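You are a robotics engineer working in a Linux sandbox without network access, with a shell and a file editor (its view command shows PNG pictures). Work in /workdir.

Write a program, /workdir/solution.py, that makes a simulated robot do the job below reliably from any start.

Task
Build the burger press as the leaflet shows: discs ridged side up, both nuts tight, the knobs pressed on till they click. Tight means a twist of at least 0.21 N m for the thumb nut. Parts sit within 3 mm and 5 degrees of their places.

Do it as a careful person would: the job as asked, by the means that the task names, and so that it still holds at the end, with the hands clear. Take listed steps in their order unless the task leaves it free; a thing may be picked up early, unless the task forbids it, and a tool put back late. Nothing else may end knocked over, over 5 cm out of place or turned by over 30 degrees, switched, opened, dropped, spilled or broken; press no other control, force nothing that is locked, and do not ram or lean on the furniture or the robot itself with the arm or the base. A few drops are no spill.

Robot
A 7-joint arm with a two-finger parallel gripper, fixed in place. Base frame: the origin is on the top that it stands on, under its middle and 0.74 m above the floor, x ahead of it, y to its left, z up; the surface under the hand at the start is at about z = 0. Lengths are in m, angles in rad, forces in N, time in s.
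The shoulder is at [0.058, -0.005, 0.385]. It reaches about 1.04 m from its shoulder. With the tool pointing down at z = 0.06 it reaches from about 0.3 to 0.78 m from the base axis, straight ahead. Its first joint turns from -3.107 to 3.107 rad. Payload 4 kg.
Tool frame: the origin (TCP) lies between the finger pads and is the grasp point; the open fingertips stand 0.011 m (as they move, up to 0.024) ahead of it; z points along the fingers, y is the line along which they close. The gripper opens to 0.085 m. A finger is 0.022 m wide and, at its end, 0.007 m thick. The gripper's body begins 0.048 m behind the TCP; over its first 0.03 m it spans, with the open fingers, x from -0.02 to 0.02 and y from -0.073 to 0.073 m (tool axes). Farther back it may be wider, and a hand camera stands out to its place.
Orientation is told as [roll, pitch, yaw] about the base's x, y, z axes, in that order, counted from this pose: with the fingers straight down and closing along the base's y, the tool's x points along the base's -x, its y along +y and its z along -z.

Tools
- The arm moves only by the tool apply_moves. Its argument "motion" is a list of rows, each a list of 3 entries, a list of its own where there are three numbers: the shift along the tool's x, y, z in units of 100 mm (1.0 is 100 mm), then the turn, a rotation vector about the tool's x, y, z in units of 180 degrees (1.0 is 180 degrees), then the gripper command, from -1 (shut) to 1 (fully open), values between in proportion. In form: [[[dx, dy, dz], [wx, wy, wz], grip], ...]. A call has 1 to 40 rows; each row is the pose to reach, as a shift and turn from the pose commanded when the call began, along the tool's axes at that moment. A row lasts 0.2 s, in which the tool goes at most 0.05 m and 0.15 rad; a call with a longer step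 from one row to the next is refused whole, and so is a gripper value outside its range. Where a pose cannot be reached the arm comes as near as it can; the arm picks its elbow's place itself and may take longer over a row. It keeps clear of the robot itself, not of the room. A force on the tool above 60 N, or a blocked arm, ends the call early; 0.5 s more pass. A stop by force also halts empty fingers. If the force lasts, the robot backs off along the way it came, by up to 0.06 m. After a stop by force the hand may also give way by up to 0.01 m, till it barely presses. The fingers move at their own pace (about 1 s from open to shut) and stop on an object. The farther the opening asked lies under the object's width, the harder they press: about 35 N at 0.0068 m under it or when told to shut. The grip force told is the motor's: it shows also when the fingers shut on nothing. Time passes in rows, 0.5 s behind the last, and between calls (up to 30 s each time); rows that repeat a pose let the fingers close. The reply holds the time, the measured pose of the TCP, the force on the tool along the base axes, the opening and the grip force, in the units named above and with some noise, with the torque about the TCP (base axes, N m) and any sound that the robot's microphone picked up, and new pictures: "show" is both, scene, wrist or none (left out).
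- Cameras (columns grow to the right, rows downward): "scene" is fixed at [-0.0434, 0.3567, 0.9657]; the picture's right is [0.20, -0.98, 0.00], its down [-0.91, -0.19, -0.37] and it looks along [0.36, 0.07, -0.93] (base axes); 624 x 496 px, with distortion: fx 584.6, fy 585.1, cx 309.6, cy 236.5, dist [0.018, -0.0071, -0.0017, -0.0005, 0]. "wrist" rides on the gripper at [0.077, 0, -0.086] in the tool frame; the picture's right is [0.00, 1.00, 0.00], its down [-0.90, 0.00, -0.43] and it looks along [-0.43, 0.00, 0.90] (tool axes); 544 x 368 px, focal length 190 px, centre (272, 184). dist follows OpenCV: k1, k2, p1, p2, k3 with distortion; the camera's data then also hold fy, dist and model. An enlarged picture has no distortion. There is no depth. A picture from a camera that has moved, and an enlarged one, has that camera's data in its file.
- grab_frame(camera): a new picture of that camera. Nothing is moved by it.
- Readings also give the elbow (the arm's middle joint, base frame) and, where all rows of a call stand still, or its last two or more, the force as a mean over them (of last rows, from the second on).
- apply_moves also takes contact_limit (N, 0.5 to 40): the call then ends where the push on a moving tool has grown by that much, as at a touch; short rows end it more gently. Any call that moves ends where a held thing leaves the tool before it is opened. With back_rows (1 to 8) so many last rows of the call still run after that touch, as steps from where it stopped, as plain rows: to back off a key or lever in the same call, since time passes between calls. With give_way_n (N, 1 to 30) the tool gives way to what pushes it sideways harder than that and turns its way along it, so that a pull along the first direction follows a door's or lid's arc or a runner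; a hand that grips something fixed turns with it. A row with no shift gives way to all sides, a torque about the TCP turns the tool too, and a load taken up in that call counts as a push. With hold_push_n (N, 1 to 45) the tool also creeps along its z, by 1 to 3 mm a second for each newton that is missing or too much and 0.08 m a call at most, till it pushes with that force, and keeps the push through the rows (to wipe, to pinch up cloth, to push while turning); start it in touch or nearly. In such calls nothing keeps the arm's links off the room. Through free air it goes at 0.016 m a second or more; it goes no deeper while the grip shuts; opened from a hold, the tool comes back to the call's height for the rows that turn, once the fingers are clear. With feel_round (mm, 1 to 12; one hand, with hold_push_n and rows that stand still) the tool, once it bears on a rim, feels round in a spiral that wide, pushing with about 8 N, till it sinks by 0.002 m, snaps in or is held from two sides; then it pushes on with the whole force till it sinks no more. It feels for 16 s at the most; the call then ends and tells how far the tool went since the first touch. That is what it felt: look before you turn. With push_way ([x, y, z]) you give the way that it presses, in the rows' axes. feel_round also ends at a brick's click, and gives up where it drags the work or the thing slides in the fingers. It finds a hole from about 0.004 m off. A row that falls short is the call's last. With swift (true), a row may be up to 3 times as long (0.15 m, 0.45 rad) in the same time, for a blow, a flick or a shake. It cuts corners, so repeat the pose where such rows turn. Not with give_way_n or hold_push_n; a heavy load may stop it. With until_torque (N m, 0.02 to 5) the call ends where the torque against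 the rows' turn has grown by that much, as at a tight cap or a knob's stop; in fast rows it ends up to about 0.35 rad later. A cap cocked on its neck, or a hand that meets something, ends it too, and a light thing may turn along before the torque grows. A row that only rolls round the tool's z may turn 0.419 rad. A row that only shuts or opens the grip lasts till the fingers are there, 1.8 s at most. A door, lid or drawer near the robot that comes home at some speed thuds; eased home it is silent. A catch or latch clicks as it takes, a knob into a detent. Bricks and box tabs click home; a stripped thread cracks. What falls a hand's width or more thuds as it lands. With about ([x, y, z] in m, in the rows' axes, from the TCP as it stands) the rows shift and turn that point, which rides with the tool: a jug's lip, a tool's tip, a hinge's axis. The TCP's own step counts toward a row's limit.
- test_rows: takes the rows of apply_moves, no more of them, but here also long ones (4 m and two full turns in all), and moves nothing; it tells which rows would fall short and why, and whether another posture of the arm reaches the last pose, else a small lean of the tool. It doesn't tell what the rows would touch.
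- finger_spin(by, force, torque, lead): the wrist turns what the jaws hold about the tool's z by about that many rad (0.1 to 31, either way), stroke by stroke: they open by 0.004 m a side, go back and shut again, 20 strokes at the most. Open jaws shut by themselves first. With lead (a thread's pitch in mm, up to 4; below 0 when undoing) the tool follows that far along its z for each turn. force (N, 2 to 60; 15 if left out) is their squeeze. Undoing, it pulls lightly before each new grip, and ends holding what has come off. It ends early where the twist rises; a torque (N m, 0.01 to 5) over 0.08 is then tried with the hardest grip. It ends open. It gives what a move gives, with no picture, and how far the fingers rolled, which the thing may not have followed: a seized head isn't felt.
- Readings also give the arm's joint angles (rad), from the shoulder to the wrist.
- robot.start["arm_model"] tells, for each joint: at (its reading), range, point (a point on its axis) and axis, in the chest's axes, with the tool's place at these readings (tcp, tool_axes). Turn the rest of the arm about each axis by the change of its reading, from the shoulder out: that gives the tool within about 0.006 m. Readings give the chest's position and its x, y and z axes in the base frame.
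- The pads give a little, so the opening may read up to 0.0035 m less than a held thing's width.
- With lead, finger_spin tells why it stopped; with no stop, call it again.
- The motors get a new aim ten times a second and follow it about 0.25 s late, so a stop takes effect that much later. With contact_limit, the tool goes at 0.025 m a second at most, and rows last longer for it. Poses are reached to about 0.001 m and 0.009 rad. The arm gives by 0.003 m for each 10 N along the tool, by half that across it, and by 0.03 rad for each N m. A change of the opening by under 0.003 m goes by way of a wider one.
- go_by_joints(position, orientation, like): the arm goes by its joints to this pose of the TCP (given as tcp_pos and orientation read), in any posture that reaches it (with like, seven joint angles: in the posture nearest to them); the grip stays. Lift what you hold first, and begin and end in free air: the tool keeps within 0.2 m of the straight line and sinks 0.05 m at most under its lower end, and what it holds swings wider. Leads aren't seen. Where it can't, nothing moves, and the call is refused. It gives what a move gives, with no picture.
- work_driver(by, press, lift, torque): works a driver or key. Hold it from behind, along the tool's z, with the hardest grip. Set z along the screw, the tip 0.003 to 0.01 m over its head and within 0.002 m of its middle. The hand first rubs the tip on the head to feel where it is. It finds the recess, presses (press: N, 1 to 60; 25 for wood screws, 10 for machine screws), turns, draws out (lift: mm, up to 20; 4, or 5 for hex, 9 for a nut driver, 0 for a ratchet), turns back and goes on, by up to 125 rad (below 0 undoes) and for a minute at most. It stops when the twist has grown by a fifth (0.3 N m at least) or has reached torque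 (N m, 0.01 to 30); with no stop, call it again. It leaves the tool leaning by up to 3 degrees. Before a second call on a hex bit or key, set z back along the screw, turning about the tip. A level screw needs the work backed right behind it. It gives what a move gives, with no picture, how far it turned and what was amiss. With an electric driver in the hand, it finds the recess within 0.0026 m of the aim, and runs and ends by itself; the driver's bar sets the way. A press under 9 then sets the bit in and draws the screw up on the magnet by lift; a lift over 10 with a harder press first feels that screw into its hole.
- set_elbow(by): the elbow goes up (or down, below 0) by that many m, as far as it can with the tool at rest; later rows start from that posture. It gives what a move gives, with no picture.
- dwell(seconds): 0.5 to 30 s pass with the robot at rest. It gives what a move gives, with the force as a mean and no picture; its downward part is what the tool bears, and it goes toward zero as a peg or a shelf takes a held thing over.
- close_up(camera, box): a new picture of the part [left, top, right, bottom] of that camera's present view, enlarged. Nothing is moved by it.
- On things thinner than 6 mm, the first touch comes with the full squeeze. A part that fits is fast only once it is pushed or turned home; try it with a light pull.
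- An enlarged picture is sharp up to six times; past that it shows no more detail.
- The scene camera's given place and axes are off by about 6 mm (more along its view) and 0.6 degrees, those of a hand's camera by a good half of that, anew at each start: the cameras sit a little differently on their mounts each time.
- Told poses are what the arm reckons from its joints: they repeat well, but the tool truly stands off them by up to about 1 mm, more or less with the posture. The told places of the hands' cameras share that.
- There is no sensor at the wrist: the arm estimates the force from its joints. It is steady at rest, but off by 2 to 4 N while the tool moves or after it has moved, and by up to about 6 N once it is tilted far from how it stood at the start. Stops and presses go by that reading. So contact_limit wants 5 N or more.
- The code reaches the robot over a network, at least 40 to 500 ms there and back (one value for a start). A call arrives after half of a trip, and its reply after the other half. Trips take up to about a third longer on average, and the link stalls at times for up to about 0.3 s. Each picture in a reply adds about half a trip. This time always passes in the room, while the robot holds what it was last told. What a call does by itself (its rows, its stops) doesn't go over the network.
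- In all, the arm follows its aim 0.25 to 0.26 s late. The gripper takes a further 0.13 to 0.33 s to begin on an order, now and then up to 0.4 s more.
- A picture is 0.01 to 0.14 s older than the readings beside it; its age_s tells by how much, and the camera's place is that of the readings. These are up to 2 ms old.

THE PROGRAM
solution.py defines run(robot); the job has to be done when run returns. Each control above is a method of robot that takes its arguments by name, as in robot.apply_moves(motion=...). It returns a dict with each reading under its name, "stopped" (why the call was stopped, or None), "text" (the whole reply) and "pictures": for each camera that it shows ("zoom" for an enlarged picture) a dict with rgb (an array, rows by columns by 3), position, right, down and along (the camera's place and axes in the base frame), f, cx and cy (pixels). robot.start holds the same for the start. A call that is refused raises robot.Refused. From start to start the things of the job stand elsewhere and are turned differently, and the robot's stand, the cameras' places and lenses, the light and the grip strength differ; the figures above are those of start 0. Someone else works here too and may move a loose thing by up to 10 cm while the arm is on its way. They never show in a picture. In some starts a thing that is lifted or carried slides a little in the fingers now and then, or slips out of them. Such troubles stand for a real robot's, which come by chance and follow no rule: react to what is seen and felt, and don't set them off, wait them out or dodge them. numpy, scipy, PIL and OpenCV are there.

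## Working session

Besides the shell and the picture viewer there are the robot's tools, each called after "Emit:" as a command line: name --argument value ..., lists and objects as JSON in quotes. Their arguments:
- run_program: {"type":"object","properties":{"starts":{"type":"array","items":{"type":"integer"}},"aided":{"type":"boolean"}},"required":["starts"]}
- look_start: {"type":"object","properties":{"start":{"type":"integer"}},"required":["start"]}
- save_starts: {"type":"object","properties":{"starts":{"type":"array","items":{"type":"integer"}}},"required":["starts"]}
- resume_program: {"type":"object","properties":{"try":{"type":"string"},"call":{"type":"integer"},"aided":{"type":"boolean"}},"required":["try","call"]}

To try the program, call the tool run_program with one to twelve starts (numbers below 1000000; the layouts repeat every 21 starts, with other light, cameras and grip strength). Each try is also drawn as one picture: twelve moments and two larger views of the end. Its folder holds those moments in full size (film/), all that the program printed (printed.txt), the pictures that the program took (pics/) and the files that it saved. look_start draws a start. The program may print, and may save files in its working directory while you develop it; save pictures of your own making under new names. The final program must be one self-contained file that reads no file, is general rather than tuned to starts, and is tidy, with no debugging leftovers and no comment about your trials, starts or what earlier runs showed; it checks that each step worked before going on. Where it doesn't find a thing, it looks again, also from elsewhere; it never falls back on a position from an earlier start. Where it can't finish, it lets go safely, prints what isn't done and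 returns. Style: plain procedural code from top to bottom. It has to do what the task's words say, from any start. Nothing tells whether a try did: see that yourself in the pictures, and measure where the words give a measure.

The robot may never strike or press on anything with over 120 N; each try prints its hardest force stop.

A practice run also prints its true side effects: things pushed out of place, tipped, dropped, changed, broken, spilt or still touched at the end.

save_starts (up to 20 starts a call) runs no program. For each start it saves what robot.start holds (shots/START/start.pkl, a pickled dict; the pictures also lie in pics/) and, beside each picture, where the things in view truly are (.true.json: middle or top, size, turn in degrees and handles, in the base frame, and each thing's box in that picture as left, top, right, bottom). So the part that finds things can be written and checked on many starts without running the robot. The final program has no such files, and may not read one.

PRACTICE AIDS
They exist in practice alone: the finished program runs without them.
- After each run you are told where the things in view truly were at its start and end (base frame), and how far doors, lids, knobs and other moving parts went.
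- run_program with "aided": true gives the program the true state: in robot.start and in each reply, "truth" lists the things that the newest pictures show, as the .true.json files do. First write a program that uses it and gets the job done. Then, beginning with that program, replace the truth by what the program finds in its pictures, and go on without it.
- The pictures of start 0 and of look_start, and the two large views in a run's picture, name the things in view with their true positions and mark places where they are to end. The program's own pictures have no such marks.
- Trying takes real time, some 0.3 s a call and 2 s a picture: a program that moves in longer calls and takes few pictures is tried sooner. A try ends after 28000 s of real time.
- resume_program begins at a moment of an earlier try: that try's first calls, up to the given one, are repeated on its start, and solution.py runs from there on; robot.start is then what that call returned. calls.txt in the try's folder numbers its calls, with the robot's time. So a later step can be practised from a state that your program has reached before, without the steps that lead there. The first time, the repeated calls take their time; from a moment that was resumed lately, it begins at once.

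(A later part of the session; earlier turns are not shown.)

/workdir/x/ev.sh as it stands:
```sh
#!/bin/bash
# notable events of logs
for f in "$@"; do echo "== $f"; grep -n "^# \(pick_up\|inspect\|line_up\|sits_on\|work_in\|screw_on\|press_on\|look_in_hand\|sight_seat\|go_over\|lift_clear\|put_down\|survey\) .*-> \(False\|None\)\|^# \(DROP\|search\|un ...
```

Emit:
run_program --starts '[72,73,74,75,76,77,78,79,80,81,82]' --aided true

```text
start 72: the program ran to its end; ended at 995 s after 549 calls; force stops 0; side effects: none; picture: runs/028_start72/film.png
truly, at the start (base frame, m): press base middle [0.379, -0.035, 0.051], turned -49.0 degrees; ridged disc middle [0.411, 0.147, 0.006], turned -134.0 degrees; mould ring middle [0.19, 0.217, 0.026], turned 127.0 degrees; press punch middle [0.215, 0.349, 0.054], turned -40.0 degrees; spacer sleeve middle [0.483, -0.169, 0.032], turned -168.0 degrees; ridged disc middle [0.255, -0.156, 0.006], turned -18.0 degrees; mould ring middle [0.266, 0.165, 0.026], turned -45.0 degrees; press punch middle [0.293, 0.287, 0.058], turned -93.0 degrees; spacer sleeve middle [0.592, -0.136, 0.032], turned -44.0 degrees; press bridge middle [0.609, -0.088, 0.022], turned -44.0 degrees; thumb nut middle [0.771, -0.038, 0.009], turned -127.0 degrees; punch knob middle [0.548, -0.352, 0.017], turned -39.0 degrees; thumb nut middle [0.514, -0.437, 0.009], turned 75.0 degrees; punch knob middle [0.585, -0.24, 0.023], turned 54.0 degrees; press leaflet middle [0.585, 0.203, 0.133], turned -45.0 degrees
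truly, at the end (base frame, m): press base middle [0.379, -0.035, 0.051], turned -49.0 degrees; mould ring middle [0.352, -0.004, 0.038], turned -14.0 degrees; press punch middle [0.351, -0.004, 0.082], turned 137.0 degrees; spacer sleeve middle [0.444, -0.111, 0.044], turned 169.0 degrees; mould ring middle [0.406, -0.066, 0.038], turned -127.0 degrees; press punch middle [0.406, -0.066, 0.082], turned 167.0 degrees; spacer sleeve middle [0.314, 0.04, 0.044], turned -131.0 degrees; press bridge middle [0.378, -0.035, 0.074], turned -49.0 degrees; thumb nut middle [0.444, -0.111, 0.089], turned 155.0 degrees; punch knob middle [0.351, -0.004, 0.135], turned -115.0 degrees; thumb nut middle [0.313, 0.04, 0.089], turned 46.0 degrees; punch knob middle [0.406, -0.066, 0.135], turned 33.0 degrees; press leaflet middle [0.585, 0.203, 0.133], turned -45.0 degrees; mould board middle [0.234, 0.197, 0.004], turned -45.0 degrees; press parts board middle [0.62, -0.2, 0.009], turned -45.0 degrees
The burger press is built.

start 73: the program ran to its end; ended at 995 s after 542 calls; force stops 0; side effects: none; picture: runs/028_start73/film.png
truly, at the start (base frame, m): press base middle [0.304, 0.162, 0.051], turned 138.0 degrees; ridged disc middle [0.556, 0.138, 0.006], turned -37.0 degrees; mould ring middle [0.653, 0.166, 0.026], turned 11.0 degrees; press punch middle [0.805, 0.253, 0.058], turned 79.0 degrees; spacer sleeve middle [0.418, 0.231, 0.024], turned -92.0 degrees; ridged disc middle [0.74, 0.325, 0.014], turned -180.0 degrees; mould ring middle [0.511, 0.224, 0.018], turned -147.0 degrees; press punch middle [0.544, -0.005, 0.05], turned -169.0 degrees; spacer sleeve middle [0.216, 0.024, 0.01], turned -155.0 degrees; press bridge middle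 [0.157, -0.251, 0.017], turned 8.0 degrees; thumb nut middle [0.446, 0.18, 0.009], turned -102.0 degrees; punch knob middle [0.294, -0.15, 0.023], turned 29.0 degrees; thumb nut middle [0.474, 0.023, 0.009], turned -124.0 degrees; punch knob middle [0.457, -0.24, 0.015], turned -169.0 degrees; mould board middle [0.689, 0.259, 0.004], turned -137.0 degrees; press leaflet middle [0.698, -0.09, 0.133], turned -135.0 degrees
truly, at the end (base frame, m): press base middle [0.304, 0.162, 0.051], turned 138.0 degrees; mould ring middle [0.274, 0.188, 0.038], turned -41.0 degrees; press punch middle [0.274, 0.189, 0.082], turned 28.0 degrees; spacer sleeve middle [0.378, 0.094, 0.044], turned -154.0 degrees; mould ring middle [0.334, 0.133, 0.038], turned 137.0 degrees; press punch middle [0.334, 0.134, 0.082], turned 146.0 degrees; spacer sleeve middle [0.23, 0.229, 0.044], turned -88.0 degrees; press bridge middle [0.304, 0.163, 0.074], turned -42.0 degrees; thumb nut middle [0.23, 0.229, 0.089], turned -9.0 degrees; punch knob middle [0.274, 0.189, 0.135], turned 19.0 degrees; thumb nut middle [0.378, 0.094, 0.089], turned 161.0 degrees; punch knob middle [0.334, 0.134, 0.135], turned -105.0 degrees
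The burger press is built.

start 74: the program ran to its end; ended at 943 s after 518 calls; force stops 0; side effects: none; picture: runs/028_start74/film.png
truly, at the start (base frame, m): press base middle [0.381, 0.035, 0.051], turned -136.0 degrees; ridged disc middle [0.586, 0.286, 0.014], turned -135.0 degrees; mould ring middle [0.649, 0.222, 0.026], turned -135.0 degrees; press punch middle [0.751, 0.188, 0.058], turned 138.0 degrees; ridged disc middle [0.416, 0.236, 0.006], turned -120.0 degrees; mould ring middle [0.527, 0.169, 0.026], turned -154.0 degrees; press punch middle [0.594, 0.1, 0.058], turned -169.0 degrees; spacer sleeve middle [0.299, -0.1, 0.032], turned 70.0 degrees; press bridge middle [0.474, -0.03, 0.006], turned -124.0 degrees; thumb nut middle [0.129, -0.279, 0.017], turned 151.0 degrees; punch knob middle [0.156, -0.1, 0.023], turned -84.0 degrees; thumb nut middle [0.236, -0.258, 0.017], turned 169.0 degrees; punch knob middle [0.377, -0.307, 0.015], turned -70.0 degrees; mould board middle [0.617, 0.189, 0.004], turned -135.0 degrees
truly, at the end (base frame, m): press base middle [0.381, 0.035, 0.051], turned -136.0 degrees; mould ring middle [0.352, 0.006, 0.038], turned -111.0 degrees; press punch middle [0.412, 0.064, 0.082], turned 165.0 degrees; spacer sleeve middle [0.31, -0.035, 0.044], turned 8.0 degrees; mould ring middle [0.411, 0.064, 0.038], turned -131.0 degrees; press punch middle [0.353, 0.005, 0.082], turned -130.0 degrees; spacer sleeve middle [0.453, 0.105, 0.044], turned 77.0 degrees; press bridge middle [0.382, 0.035, 0.074], turned -136.0 degrees; thumb nut middle [0.31, -0.035, 0.089], turned -113.0 degrees; punch knob middle [0.412, 0.064, 0.135], turned 54.0 degrees; thumb nut middle [0.453,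 0.105, 0.089], turned -103.0 degrees; punch knob middle [0.353, 0.005, 0.135], turned 10.0 degrees; press leaflet middle [0.627, -0.173, 0.133], turned -134.0 degrees; mould board middle [0.617, 0.189, 0.004], turned -135.0 degrees; press parts board middle [0.223, -0.195, 0.009], turned -135.0 degrees
The burger press is built.

start 75: the program ran to its end; ended at 1290 s after 592 calls; force stops 0; side effects: none; picture: runs/028_start75/film.png
truly, at the start (base frame, m): press base middle [0.365, -0.096, 0.051], turned 170.0 degrees; ridged disc middle [0.174, 0.123, 0.014], turned -43.0 degrees; mould ring middle [0.214, 0.199, 0.026], turned -73.0 degrees; press punch middle [0.299, 0.277, 0.058], turned 34.0 degrees; spacer sleeve middle [0.578, -0.437, 0.024], turned 170.0 degrees; ridged disc middle [0.553, -0.028, 0.006], turned 146.0 degrees; mould ring middle [0.406, 0.1, 0.018], turned 161.0 degrees; press punch middle [0.29, 0.141, 0.058], turned -157.0 degrees; spacer sleeve middle [0.451, -0.235, 0.024], turned 159.0 degrees; press bridge middle [0.719, -0.172, 0.024], turned -45.0 degrees; thumb nut middle [0.506, -0.247, 0.017], turned -29.0 degrees; punch knob middle [0.783, -0.033, 0.015], turned 135.0 degrees; thumb nut middle [0.608, -0.15, 0.017], turned 5.0 degrees; punch knob middle [0.714, -0.459, 0.015], turned 34.0 degrees; press leaflet middle [0.62, 0.167, 0.133], turned -45.0 degrees; mould board middle [0.269, 0.157, 0.004], turned -43.0 degrees
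truly, at the end (base frame, m): press base middle [0.365, -0.096, 0.051], turned 170.0 degrees; mould ring middle [0.405, -0.104, 0.038], turned -158.0 degrees; press punch middle [0.405, -0.104, 0.082], turned -27.0 degrees; spacer sleeve middle [0.267, -0.078, 0.044], turned -94.0 degrees; mould ring middle [0.325, -0.089, 0.038], turned 135.0 degrees; press punch middle [0.325, -0.089, 0.082], turned 170.0 degrees; spacer sleeve middle [0.464, -0.114, 0.044], turned 174.0 degrees; press bridge middle [0.365, -0.096, 0.074], turned -11.0 degrees; thumb nut middle [0.463, -0.114, 0.089], turned -36.0 degrees; punch knob middle [0.325, -0.089, 0.135], turned 173.0 degrees; thumb nut middle [0.267, -0.078, 0.089], turned -19.0 degrees; punch knob middle [0.405, -0.104, 0.135], turned -28.0 degrees; mould board middle [0.269, 0.157, 0.004], turned -43.0 degrees; press leaflet middle [0.62, 0.167, 0.133], turned -45.0 degrees
The burger press is built.

start 76: the program ran to its end; ended at 1123 s after 567 calls; force stops 0; side effects: none; picture: runs/028_start76/film.png
truly, at the start (base frame, m): press base middle [0.391, 0.027, 0.051], turned -132.0 degrees; ridged disc middle [0.53, -0.036, 0.006], turned -14.0 degrees; mould ring middle [0.657, 0.21, 0.026], turned -141.0 degrees; press punch middle [0.73, 0.155, 0.058], turned 112.0 degrees; spacer sleeve middle [0.284, 0.073, 0.024], turned -157.0 degrees; ridged disc middle [0.52, 0.221, 0.014], turned -135.0 degrees; mould ring middle [0.584, 0.157, 0.026], turned -135.0 degrees; press punch middle [0.646, 0.083, 0.058], turned -1.0 degrees; spacer sleeve middle [0.408, -0.136, 0.024], turned 82.0 degrees; press bridge middle [0.225, -0.328, 0.022], turned 27.0 degrees; thumb nut middle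 [0.148, -0.072, 0.012], turned 89.0 degrees; punch knob middle [0.219, -0.033, 0.023], turned -115.0 degrees; thumb nut middle [0.077, -0.297, 0.009], turned 172.0 degrees; punch knob middle [0.165, -0.173, 0.023], turned -160.0 degrees; press leaflet middle [0.627, -0.16, 0.133], turned -135.0 degrees; press parts board middle [0.224, -0.196, 0.009], turned -135.0 degrees
truly, at the end (base frame, m): press base middle [0.391, 0.027, 0.051], turned -132.0 degrees; mould ring middle [0.418, 0.057, 0.038], turned -116.0 degrees; press punch middle [0.364, -0.003, 0.082], turned 152.0 degrees; mould ring middle [0.364, -0.004, 0.038], turned -98.0 degrees; press punch middle [0.418, 0.057, 0.082], turned 34.0 degrees; press bridge middle [0.39, 0.027, 0.074], turned -132.0 degrees; thumb nut middle [0.458, 0.102, 0.089], turned -152.0 degrees; punch knob middle [0.364, -0.003, 0.135], turned -93.0 degrees; thumb nut middle [0.323, -0.047, 0.089], turned -80.0 degrees; punch knob middle [0.418, 0.057, 0.135], turned -6.0 degrees; press leaflet middle [0.627, -0.16, 0.133], turned -135.0 degrees; mould board middle [0.617, 0.189, 0.004], turned -135.0 degrees; press parts board middle [0.224, -0.196, 0.009], turned -135.0 degrees
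The burger press is built.

start 77: the program ran to its end; ended at 959 s after 582 calls; force stops 0; side effects: none; picture: runs/028_start77/film.png
truly, at the start (base frame, m): press base middle [0.365, 0.27, 0.051], turned -90.0 degrees; ridged disc middle [0.017, 0.426, 0.011], turned -90.0 degrees; mould ring middle [0.24, 0.183, 0.023], turned 33.0 degrees; press punch middle [0.103, 0.403, 0.058], turned 75.0 degrees; spacer sleeve middle [0.425, 0.092, 0.024], turned -104.0 degrees; ridged disc middle [0.269, 0.422, 0.006], turned 83.0 degrees; mould ring middle [0.221, 0.294, 0.026], turned -103.0 degrees; press punch middle [0.176, 0.392, 0.058], turned 0.0 degrees; spacer sleeve middle [0.773, 0.315, 0.032], turned -136.0 degrees; press bridge middle [0.628, 0.389, 0.023], turned 177.0 degrees; thumb nut middle [0.849, 0.204, 0.009], turned -102.0 degrees; punch knob middle [0.707, 0.282, 0.023], turned 20.0 degrees; thumb nut middle [0.542, 0.172, 0.013], turned 162.0 degrees; punch knob middle [0.659, 0.076, 0.015], turned -79.0 degrees; mould board middle [0.13, 0.302, 0.004], turned 0.0 degrees; press leaflet middle [0.383, 0.566, 0.133], turned 1.0 degrees
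truly, at the end (base frame, m): press base middle [0.365, 0.27, 0.051], turned -90.0 degrees; mould ring middle [0.366, 0.311, 0.038], turned 106.0 degrees; press punch middle [0.365, 0.229, 0.082], turned 82.0 degrees; spacer sleeve middle [0.364, 0.17, 0.044], turned -25.0 degrees; mould ring middle [0.365, 0.228, 0.038], turned -68.0 degrees; press punch middle [0.365, 0.311, 0.082], turned 22.0 degrees; spacer sleeve middle [0.366, 0.37, 0.044], turned -50.0 degrees; press bridge middle [0.365, 0.269, 0.074], turned -90.0 degrees; thumb nut middle [0.365, 0.37, 0.089], turned -48.0 degrees; punch knob middle [0.365, 0.311, 0.135], turned 66.0 degrees; thumb nut middle [0.365, 0.17, 0.089], turned 176.0 degrees; punch knob middle [0.365, 0.229, 0.135], turned 0.0 degrees; press leaflet middle [0.383, 0.566, 0.133], turned 1.0 degrees; mould board middle [0.13, 0.302, 0.004], turned 0.0 degrees; press parts board middle [0.68, 0.297, 0.009], turned 0.0 degrees
The burger press is built.

start 78: the program ran to its end; ended at 1551 s after 716 calls; force stops 0; side effects: none; picture: runs/028_start78/film.png
truly, at the start (base frame, m): press base middle [0.385, 0.262, 0.051], turned -7.0 degrees; ridged disc middle [0.34, 0.128, 0.006], turned 10.0 degrees; mould ring middle [0.084, 0.302, 0.026], turned 0.0 degrees; press punch middle [0.317, 0.396, 0.05], turned -123.0 degrees; spacer sleeve middle [0.86, 0.404, 0.024], turned -129.0 degrees; ridged disc middle [0.421, 0.1, 0.006], turned 87.0 degrees; mould ring middle [0.444, 0.39, 0.018], turned -30.0 degrees; press punch middle [0.242, 0.393, 0.055], turned 109.0 degrees; spacer sleeve middle [0.778, 0.072, 0.024], turned 12.0 degrees; press bridge middle [0.608, 0.228, 0.014], turned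 -93.0 degrees; thumb nut middle [0.82, 0.148, 0.014], turned -149.0 degrees; punch knob middle [0.766, 0.361, 0.023], turned 44.0 degrees; thumb nut middle [0.572, 0.424, 0.017], turned 39.0 degrees; punch knob middle [0.684, 0.081, 0.015], turned 58.0 degrees; pump stand middle [0.075, 0.572, 0.05], turned 0.0 degrees; press leaflet middle [0.37, 0.557, 0.133], turned 0.0 degrees
truly, at the end (base frame, m): press base middle [0.385, 0.262, 0.051], turned -7.0 degrees; mould ring middle [0.427, 0.257, 0.038], turned -94.0 degrees; press punch middle [0.427, 0.257, 0.082], turned 179.0 degrees; mould ring middle [0.345, 0.267, 0.038], turned -77.0 degrees; press punch middle [0.345, 0.268, 0.082], turned 43.0 degrees; press bridge middle [0.385, 0.262, 0.074], turned 173.0 degrees; thumb nut middle [0.286, 0.274, 0.089], turned 165.0 degrees; punch knob middle [0.345, 0.268, 0.135], turned 43.0 degrees; thumb nut middle [0.485, 0.249, 0.089], turned -55.0 degrees; punch knob middle [0.427, 0.257, 0.135], turned 39.0 degrees; press leaflet middle [0.37, 0.557, 0.133], turned 0.0 degrees; mould board middle [0.13, 0.302, 0.004], turned 0.0 degrees; press parts board middle [0.68, 0.297, 0.009], turned 0.0 degrees
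The burger press is built.

start 79: the program ran to its end; ended at 1233 s after 660 calls; force stops 0; side effects: none; picture: runs/028_start79/film.png
truly, at the start (base frame, m): press base middle [0.394, 0.036, 0.051], turned -143.0 degrees; ridged disc middle [0.497, -0.038, 0.006], turned -131.0 degrees; mould ring middle [0.569, 0.027, 0.018], turned 129.0 degrees; press punch middle [0.72, 0.187, 0.058], turned -35.0 degrees; spacer sleeve middle [0.134, -0.18, 0.032], turned -147.0 degrees; ridged disc middle [0.436, -0.091, 0.006], turned -104.0 degrees; mould ring middle [0.355, 0.188, 0.018], turned 47.0 degrees; press punch middle [0.607, 0.198, 0.058], turned 103.0 degrees; spacer sleeve middle [0.347, -0.097, 0.01], turned 115.0 degrees; press bridge middle [0.258, -0.355, 0.014], turned -135.0 degrees; thumb nut middle [0.216, -0.192, 0.017], turned 173.0 degrees; punch knob middle [0.231, 0.077, 0.015], turned -120.0 degrees; thumb nut middle [0.329, 0.123, 0.009], turned 53.0 degrees; punch knob middle [0.235, -0.093, 0.023], turned -85.0 degrees; press leaflet middle [0.627, -0.16, 0.133], turned -135.0 degrees; press parts board middle [0.224, -0.196, 0.009], turned -135.0 degrees
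truly, at the end (base frame, m): press base middle [0.394, 0.036, 0.051], turned -144.0 degrees; mould ring middle [0.428, 0.061, 0.038], turned 162.0 degrees; press punch middle [0.362, 0.011, 0.082], turned -20.0 degrees; mould ring middle [0.361, 0.011, 0.038], turned 51.0 degrees; press punch middle [0.428, 0.06, 0.082], turned 121.0 degrees; press bridge middle [0.394, 0.036, 0.074], turned 36.0 degrees; thumb nut middle [0.475, 0.095, 0.089], turned -122.0 degrees; punch knob middle [0.362, 0.011, 0.135], turned -110.0 degrees; thumb nut middle [0.314, -0.023, 0.089], turned 92.0 degrees; punch knob middle [0.428, 0.06, 0.135], turned -117.0 degrees; press leaflet middle [0.627, -0.16, 0.133], turned -135.0 degrees; mould board middle [0.623, 0.203, 0.004], turned -139.0 degrees; press parts board middle [0.224, -0.196, 0.009], turned -135.0 degrees
The burger press is built.

start 80: the program ran to its end; ended at 1508 s after 1059 calls; force stops 0; side effects: none; picture: runs/028_start80/film.png
truly, at the start (base frame, m): press base middle [0.403, 0.17, 0.051], turned 98.0 degrees; ridged disc middle [0.029, 0.291, 0.013], turned -139.0 degrees; mould ring middle [0.156, 0.325, 0.026], turned -133.0 degrees; press punch middle [0.04, 0.402, 0.058], turned 160.0 degrees; spacer sleeve middle [0.504, 0.23, 0.01], turned 85.0 degrees; ridged disc middle [0.249, 0.295, 0.01], turned 172.0 degrees; mould ring middle [0.271, 0.383, 0.018], turned 108.0 degrees; press punch middle [0.363, 0.384, 0.05], turned -51.0 degrees; spacer sleeve middle [0.714, 0.185, 0.032], turned 10.0 degrees; press bridge middle [0.71, 0.361, 0.014], turned 89.0 degrees; thumb nut middle [0.644, 0.446, 0.009], turned 48.0 degrees; punch knob middle [0.677, 0.123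, 0.015], turned 173.0 degrees; thumb nut middle [0.55, 0.162, 0.013], turned 2.0 degrees; punch knob middle [0.789, 0.316, 0.023], turned 126.0 degrees; press leaflet middle [0.389, 0.562, 0.133], turned 0.0 degrees; mould board middle [0.13, 0.302, 0.004], turned 0.0 degrees
truly, at the end (base frame, m): press base middle [0.403, 0.17, 0.051], turned 98.0 degrees; mould ring middle [0.396, 0.211, 0.038], turned -114.0 degrees; press punch middle [0.397, 0.212, 0.082], turned 161.0 degrees; mould ring middle [0.41, 0.13, 0.038], turned 153.0 degrees; press punch middle [0.409, 0.13, 0.082], turned -9.0 degrees; spacer sleeve middle [0.389, 0.269, 0.044], turned 59.0 degrees; press bridge middle [0.403, 0.17, 0.074], turned 98.0 degrees; thumb nut middle [0.389, 0.269, 0.089], turned 111.0 degrees; punch knob middle [0.409, 0.13, 0.135], turned -92.0 degrees; thumb nut middle [0.417, 0.071, 0.089], turned 25.0 degrees; punch knob middle [0.397, 0.212, 0.135], turned -139.0 degrees; press leaflet middle [0.389, 0.562, 0.133], turned 0.0 degrees; mould board middle [0.13, 0.302, 0.004], turned 0.0 degrees; press parts board middle [0.68, 0.297, 0.009], turned 0.0 degrees
The burger press is built.

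start 81: the program ran to its end; ended at 1200 s after 609 calls; force stops 0; side effects: none; picture: runs/028_start81/film.png
truly, at the start (base frame, m): press base middle [0.316, 0.076, 0.051], turned -53.0 degrees; ridged disc middle [0.586, 0.286, 0.014], turned -135.0 degrees; mould ring middle [0.672, 0.261, 0.026], turned 145.0 degrees; press punch middle [0.725, 0.15, 0.058], turned -82.0 degrees; spacer sleeve middle [0.088, -0.232, 0.032], turned -139.0 degrees; ridged disc middle [0.615, 0.105, 0.014], turned -22.0 degrees; mould ring middle [0.347, 0.3, 0.018], turned -57.0 degrees; press punch middle [0.541, 0.029, 0.05], turned -85.0 degrees; spacer sleeve middle [0.408, -0.069, 0.024], turned 135.0 degrees; press bridge middle [0.28, -0.317, 0.021], turned 24.0 degrees; thumb nut middle [0.181, -0.099, 0.017], turned -85.0 degrees; punch knob middle [-0.029, -0.184, 0.015], turned -87.0 degrees; thumb nut middle [0.394, -0.135, 0.009], turned 35.0 degrees; punch knob middle [0.139, -0.277, 0.023], turned 77.0 degrees; press leaflet middle [0.627, -0.16, 0.133], turned -135.0 degrees; mould board middle [0.617, 0.189, 0.004], turned -135.0 degrees
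truly, at the end (base frame, m): press base middle [0.316, 0.076, 0.051], turned -53.0 degrees; mould ring middle [0.291, 0.111, 0.038], turned 71.0 degrees; press punch middle [0.291, 0.111, 0.082], turned -154.0 degrees; mould ring middle [0.341, 0.043, 0.038], turned -153.0 degrees; press punch middle [0.341, 0.043, 0.082], turned -146.0 degrees; press bridge middle [0.316, 0.077, 0.074], turned -53.0 degrees; thumb nut middle [0.375, -0.004, 0.089], turned -76.0 degrees; punch knob middle [0.291, 0.111, 0.135], turned 66.0 degrees; thumb nut middle [0.256, 0.157, 0.089], turned 135.0 degrees; punch knob middle [0.341, 0.043, 0.135], turned 105.0 degrees; press parts board middle [0.224, -0.196, 0.009], turned -135.0 degrees; mould board middle [0.617, 0.189, 0.004], turned -135.0 degrees
The burger press is built.

start 82: the program ran to its end; ended at 1251 s after 668 calls; force stops 0; side effects: none; picture: runs/028_start82/film.png
truly, at the start (base frame, m): press base middle [0.384, 0.175, 0.051], turned -44.0 degrees; ridged disc middle [0.656, 0.356, 0.014], turned -135.0 degrees; mould ring middle [0.6, 0.125, 0.018], turned -22.0 degrees; press punch middle [0.762, 0.351, 0.054], turned 73.0 degrees; spacer sleeve middle [0.553, 0.063, 0.024], turned -104.0 degrees; ridged disc middle [0.591, 0.291, 0.014], turned -135.0 degrees; mould ring middle [0.703, 0.233, 0.026], turned 55.0 degrees; press punch middle [0.847, 0.272, 0.054], turned 38.0 degrees; spacer sleeve middle [0.128, -0.204, 0.024], turned 70.0 degrees; press bridge middle [0.359, -0.189, 0.024], turned -135.0 degrees; thumb nut middle [0.516, -0.27, 0.009], turned -126.0 degrees; punch knob middle [0.511, -0.028, 0.015], turned -158.0 degrees; thumb nut middle [0.461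, -0.075, 0.009], turned -32.0 degrees; punch knob middle [0.435, -0.302, 0.015], turned 13.0 degrees; press leaflet middle [0.698, -0.09, 0.133], turned -135.0 degrees; press parts board middle [0.295, -0.125, 0.009], turned -135.0 degrees
truly, at the end (base frame, m): press base middle [0.384, 0.175, 0.051], turned -44.0 degrees; mould ring middle [0.355, 0.205, 0.038], turned -79.0 degrees; press punch middle [0.355, 0.205, 0.082], turned -29.0 degrees; mould ring middle [0.414, 0.146, 0.038], turned -13.0 degrees; press punch middle [0.414, 0.146, 0.082], turned -39.0 degrees; press bridge middle [0.384, 0.175, 0.074], turned 136.0 degrees; thumb nut middle [0.456, 0.105, 0.089], turned -119.0 degrees; punch knob middle [0.414, 0.146, 0.135], turned 168.0 degrees; thumb nut middle [0.312, 0.245, 0.089], turned -134.0 degrees; punch knob middle [0.355, 0.205, 0.135], turned 14.0 degrees; press parts board middle [0.295, -0.125, 0.009], turned -135.0 degrees; mould board middle [0.687, 0.26, 0.004], turned -135.0 degrees
The burger press is built.
```

```bash
cd /workdir; W=125 x/ev.sh runs/028_*; for f in runs/028_*; do echo $f $(grep "^# draw_up" $f/log.txt | sed -E 's/.*-> ([^ ]*).*/\1/'); done
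```

```text
== runs/028_start72
== runs/028_start73
== runs/028_start74
== runs/028_start75
== runs/028_start76
== runs/028_start77
478:# lift_clear -> False  v110
479:# pick_up nut<[548.0,172.4,5.6]> s0.71 -> False  v110
500:# lift_clear -> False  v113
501:# pick_up nut<[542.1,172.9,3.8]> -> False  v113
506:# spot_again nut<[529.4,181.9,0.0]> v115 -> <[541.2,168.8,0.8]>  v115
747:# spot_again knob<[707.0,281.0,7.6]> s0.65 v158 -> <[668.9,314.2,4.5]>  v158
== runs/028_start78
287:[220] apply_ 10  t=341.8 p=[0.2929,0.3039,0.2173] F=[-0.6,-1.9,1.1] w=0.0 g=21.3 stopped in row 9: the held thing left th
290:# go_over punch <[344.9,265.9,32.0]> -> None  v67
291:# line_up punch 0.041 -> None  v67
298:# spot_again punch<[284.7,305.1,0.0]> v69 -> None  v69
301:# spot_again punch<[284.7,305.1,0.0]> v71 -> None  v71
305:# spot_again punch<[284.7,305.1,0.0]> v73 -> None  v73
309:# spot_again punch<[284.7,305.1,0.0]> v75 -> None  v75
312:# spot_again punch<[284.7,305.1,0.0]> v77 -> None  v77
315:# spot_again punch<[284.7,305.1,0.0]> v79 -> None  v79
316:# inspect punch<[284.7,305.1,0.0]> -> False  v79
349:# search punch -> True  v81
== runs/028_start79
409:[306] go_by_joints REFUSED it found no way there; nothing moved
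411:# unwind -> None  v92
545:[403] apply_ 10  t=553.7 p=[0.2909,-0.0201,0.1552] F=[1.0,0.5,-1.2] w=0.0 g=32.8 heard: thud stopped in row 10: the held 
548:# go_over nut <[313.6,-23.1,80.0]> -> None  v123
549:# line_up nut -0.1 -> None  v123
556:# spot_again nut<[289.5,-18.8,0.0]> v125 -> <[320.9,97.3,1.7]>  v125
795:[584] apply_ 18  t=1121.0 p=[0.2556,-0.072,0.182] F=[-0.3,0.0,-0.4] w=0.0 g=34.3 stopped in row 7: the held thing left th
798:# look_in_hand -> False ('None', [0.77, 0.77, 0.77, 0.77, 0.42, 0.19]) v170
803:# spot_again knob<[251.3,-71.5,0.0]> v172 -> <[166.7,-80.7,34.7]>  v172
== runs/028_start80
138:[120] apply_ 17  t=158.8 p=[0.3798,0.1906,0.1694] F=[-0.3,-1.5,-1.1] w=0.007 g=0.9 heard: thud stopped in row 15: the hel
141:# go_over disc <[396.7,211.1,20.0]> -> None  v30
142:# line_up disc 0.041 -> None  v30
149:# spot_again disc<[378.8,190.9,0.0]> v32 -> <[306.4,206.0,14.4]>  v32
163:[138] apply_ 5  t=181.1 p=[0.3234,0.2086,0.0661] F=[0.0,1.1,-3.1] w=0.0 g=25.3 stopped in row 5: the held thing left the 
166:# lift_clear -> False  v35
167:# pick_up disc<[306.2,204.9,12.2]> -> False  v35
182:# pick_up disc<[315.5,217.8,11.7]> -> False  v38
187:# spot_again disc<[315.5,217.8,11.7]> v40 -> <[281.0,280.1,14.4]>  v40
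206:[170] go_by_joints REFUSED it found no way there; nothing moved
207:[171] go_by_joints REFUSED it found no way there; nothing moved
208:[172] go_by_joints REFUSED it found no way there; nothing moved
209:[173] go_by_joints REFUSED it found no way there; nothing moved
210:[174] go_by_joints REFUSED it found no way there; nothing moved
211:[175] go_by_joints REFUSED it found no way there; nothing moved
212:[176] go_by_joints REFUSED it found no way there; nothing moved
213:[177] go_by_joints REFUSED it found no way there; nothing moved
214:[178] go_by_joints REFUSED it found no way there; nothing moved
215:# unwind -> None  v44
217:[181] go_by_joints REFUSED it found no way there; nothing moved
218:[182] go_by_joints REFUSED it found no way there; nothing moved
219:[183] go_by_joints REFUSED it found no way there; nothing moved
220:[184] go_by_joints REFUSED it found no way there; nothing moved
221:[185] go_by_joints REFUSED it found no way there; nothing moved
222:[186] go_by_joints REFUSED it found no way there; nothing moved
223:[187] go_by_joints REFUSED it found no way there; nothing moved
224:[188] go_by_joints REFUSED it found no way there; nothing moved
225:[189] go_by_joints REFUSED it found no way there; nothing moved
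226:# unwind -> None  v44
228:[192] go_by_joints REFUSED it found no way there; nothing moved
229:[193] go_by_joints REFUSED it found no way there; nothing moved
230:[194] go_by_joints REFUSED it found no way there; nothing moved
231:[195] go_by_joints REFUSED it found no way there; nothing moved
232:[196] go_by_joints REFUSED it found no way there; nothing moved
233:[197] go_by_joints REFUSED it found no way there; nothing moved
234:[198] go_by_joints REFUSED it found no way there; nothing moved
235:[199] go_by_joints REFUSED it found no way there; nothing moved
236:[200] go_by_joints REFUSED it found no way there; nothing moved
237:# unwind -> None  v44
239:[203] go_by_joints REFUSED it found no way there; nothing moved
240:[204] go_by_joints REFUSED it found no way there; nothing moved
241:[205] go_by_joints REFUSED it found no way there; nothing moved
242:[206] go_by_joints REFUSED it found no way there; nothing moved
243:[207] go_by_joints REFUSED it found no way there; nothing moved
244:[208] go_by_joints REFUSED it found no way there; nothing moved
245:[209] go_by_joints REFUSED it found no way there; nothing moved
246:[210] go_by_joints REFUSED it found no way there; nothing moved
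247:[211] go_by_joints REFUSED it found no way there; nothing moved
248:# unwind -> None  v44
251:[215] go_by_joints REFUSED it found no way there; nothing moved
252:[216] go_by_joints REFUSED it found no way there; nothing moved
253:[217] go_by_joints REFUSED it found no way there; nothing moved
254:[218] go_by_joints REFUSED it found no way there; nothing moved
255:[219] go_by_joints REFUSED it found no way there; nothing moved
256:[220] go_by_joints REFUSED it found no way there; nothing moved
257:[221] go_by_joints REFUSED it found no way there; nothing moved
258:[222] go_by_joints REFUSED it found no way there; nothing moved
259:[223] go_by_joints REFUSED it found no way there; nothing moved
260:# unwind -> None  v44
263:[227] go_by_joints REFUSED it found no way there; nothing moved
264:[228] go_by_joints REFUSED it found no way there; nothing moved
265:[229] go_by_joints REFUSED it found no way there; nothing moved
266:[230] go_by_joints REFUSED it found no way there; nothing moved
267:[231] go_by_joints REFUSED it found no way there; nothing moved
268:[232] go_by_joints REFUSED it found no way there; nothing moved
269:[233] go_by_joints REFUSED it found no way there; nothing moved
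270:[234] go_by_joints REFUSED it found no way there; nothing moved
271:[235] go_by_joints REFUSED it found no way there; nothing moved
272:# unwind -> None  v44
274:[238] go_by_joints REFUSED it found no way there; nothing moved
275:[239] go_by_joints REFUSED it found no way there; nothing moved
276:[240] go_by_joints REFUSED it found no way there; nothing moved
277:[241] go_by_joints REFUSED it found no way there; nothing moved
278:[242] go_by_joints REFUSED it found no way there; nothing moved
279:[243] go_by_joints REFUSED it found no way there; nothing moved
280:[244] go_by_joints REFUSED it found no way there; nothing moved
281:[245] go_by_joints REFUSED it found no way there; nothing moved
282:[246] go_by_joints REFUSED it found no way there; nothing moved
283:# unwind -> None  v44
286:[250] go_by_joints REFUSED it found no way there; nothing moved
287:[251] go_by_joints REFUSED it found no way there; nothing moved
288:[252] go_by_joints REFUSED it found no way there; nothing moved
289:[253] go_by_joints REFUSED it found no way there; nothing moved
290:[254] go_by_joints REFUSED it found no way there; nothing moved
291:[255] go_by_joints REFUSED it found no way there; nothing moved
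292:[256] go_by_joints REFUSED it found no way there; nothing moved
293:[257] go_by_joints REFUSED it found no way there; nothing moved
294:[258] go_by_joints REFUSED it found no way there; nothing moved
295:# unwind -> None  v44
297:[261] go_by_joints REFUSED it found no way there; nothing moved
298:[262] go_by_joints REFUSED it found no way there; nothing moved
299:[263] go_by_joints REFUSED it found no way there; nothing moved
300:[264] go_by_joints REFUSED it found no way there; nothing moved
301:[265] go_by_joints REFUSED it found no way there; nothing moved
302:[266] go_by_joints REFUSED it found no way there; nothing moved
303:[267] go_by_joints REFUSED it found no way there; nothing moved
304:[268] go_by_joints REFUSED it found no way there; nothing moved
305:[269] go_by_joints REFUSED it found no way there; nothing moved
306:# unwind -> None  v44
309:[273] go_by_joints REFUSED it found no way there; nothing moved
310:[274] go_by_joints REFUSED it found no way there; nothing moved
311:[275] go_by_joints REFUSED it found no way there; nothing moved
312:[276] go_by_joints REFUSED it found no way there; nothing moved
313:[277] go_by_joints REFUSED it found no way there; nothing moved
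314:[278] go_by_joints REFUSED it found no way there; nothing moved
315:[279] go_by_joints REFUSED it found no way there; nothing moved
316:[280] go_by_joints REFUSED it found no way there; nothing moved
317:[281] go_by_joints REFUSED it found no way there; nothing moved
318:# unwind -> None  v44
320:[284] go_by_joints REFUSED it found no way there; nothing moved
321:[285] go_by_joints REFUSED it found no way there; nothing moved
322:[286] go_by_joints REFUSED it found no way there; nothing moved
323:[287] go_by_joints REFUSED it found no way there; nothing moved
324:[288] go_by_joints REFUSED it found no way there; nothing moved
325:[289] go_by_joints REFUSED it found no way there; nothing moved
326:[290] go_by_joints REFUSED it found no way there; nothing moved
327:[291] go_by_joints REFUSED it found no way there; nothing moved
328:[292] go_by_joints REFUSED it found no way there; nothing moved
329:# unwind -> None  v44
332:[296] go_by_joints REFUSED it found no way there; nothing moved
333:[297] go_by_joints REFUSED it found no way there; nothing moved
334:[298] go_by_joints REFUSED it found no way there; nothing moved
335:[299] go_by_joints REFUSED it found no way there; nothing moved
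336:[300] go_by_joints REFUSED it found no way there; nothing moved
337:[301] go_by_joints REFUSED it found no way there; nothing moved
338:[302] go_by_joints REFUSED it found no way there; nothing moved
339:[303] go_by_joints REFUSED it found no way there; nothing moved
340:[304] go_by_joints REFUSED it found no way there; nothing moved
341:# unwind -> None  v44
354:# spot_again disc<[-185.0,396.3,29.0]> v47 -> <[-215.5,420.6,20.5]>  v47
382:# spot_again disc<[-202.5,420.6,28.6]> v54 -> <[-224.2,443.7,25.0]>  v54
494:[423] apply_ 5  t=405.1 p=[0.2689,0.383,0.075] F=[0.6,-0.4,-1.1] w=0.0 g=28.9 stopped in row 5: the held thing left the t
497:# lift_clear -> False  v78
498:# pick_up ring<[270.6,383.3,-0.5]> s0.69 -> False  v78
1145:# unwind -> None  v215
1162:[909] apply_ 19  t=1168.6 p=[0.5619,0.4261,0.1709] F=[-1.0,0.2,-1.5] w=0.0 g=31.7 stopped in row 9: the held thing left 
1165:# look_in_hand -> False ('None', [0.78, 0.78, 0.78, 0.78, 0.4, 0.33]) v218
1170:# spot_again nut<[563.9,424.9,0.0]> v220 -> <[642.9,450.5,1.7]>  v220
== runs/028_start81
60:# pick_up disc<[586.5,286.2,8.6]> s0.67 -> False  v16
65:# spot_again disc<[586.5,286.2,8.6]> s0.67 v18 -> <[523.8,241.3,4.4]>  v18
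249:# unwind -> None  v63
574:[427] apply_ 5  t=772.9 p=[0.4033,-0.1355,0.0725] F=[-0.1,-1.3,-2.3] w=0.0 g=30.2 stopped in row 5: the held thing left t
577:# lift_clear -> False  v134
578:# pick_up nut<[394.9,-136.2,0.2]> s0.67 -> False  v134
730:# search knob -> True  v159
== runs/028_start82
69:[73] apply_ 17  t=110.5 p=[0.3964,0.1811,0.1664] F=[-0.2,-0.8,0.5] w=0.0 g=17.6 heard: thud stopped in row 17: the held th
72:# go_over disc <[413.4,146.1,20.0]> -> None  v17
73:# line_up disc -0.041 -> None  v17
80:# spot_again disc<[397.1,182.4,0.0]> v19 -> <[487.0,241.1,0.3]>  v19
143:# line_up disc 0.041 -> None  v33
373:# search punch -> True  v77
537:[391] apply_ 28  t=527.8 p=[0.3148,0.0177,0.2006] F=[-0.2,-0.7,2.2] w=0.0 g=16.0 heard: thud stopped in row 19: the held 
540:# go_over sleeve <[312.3,244.5,20.0]> -> None  v112
541:# line_up sleeve 0.1 -> None  v112
548:# spot_again sleeve<[313.9,18.0,0.0]> v114 -> <[294.8,-99.4,3.7]>  v114
runs/028_start72 0.3033 0.4233
runs/028_start73 0.3633 0.38
runs/028_start74 0.3833 0.4
runs/028_start75 0.4533 0.4167
runs/028_start76 0.4 0.41
runs/028_start77 0.1233 0.2633 0.3233
runs/028_start78 0.1833 0.25 0.3367
runs/028_start79 0.39 0.38
runs/028_start80 0.39 0.43
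runs/028_start81 0.3967 0.37
runs/028_start82 0.36 0.2633
```

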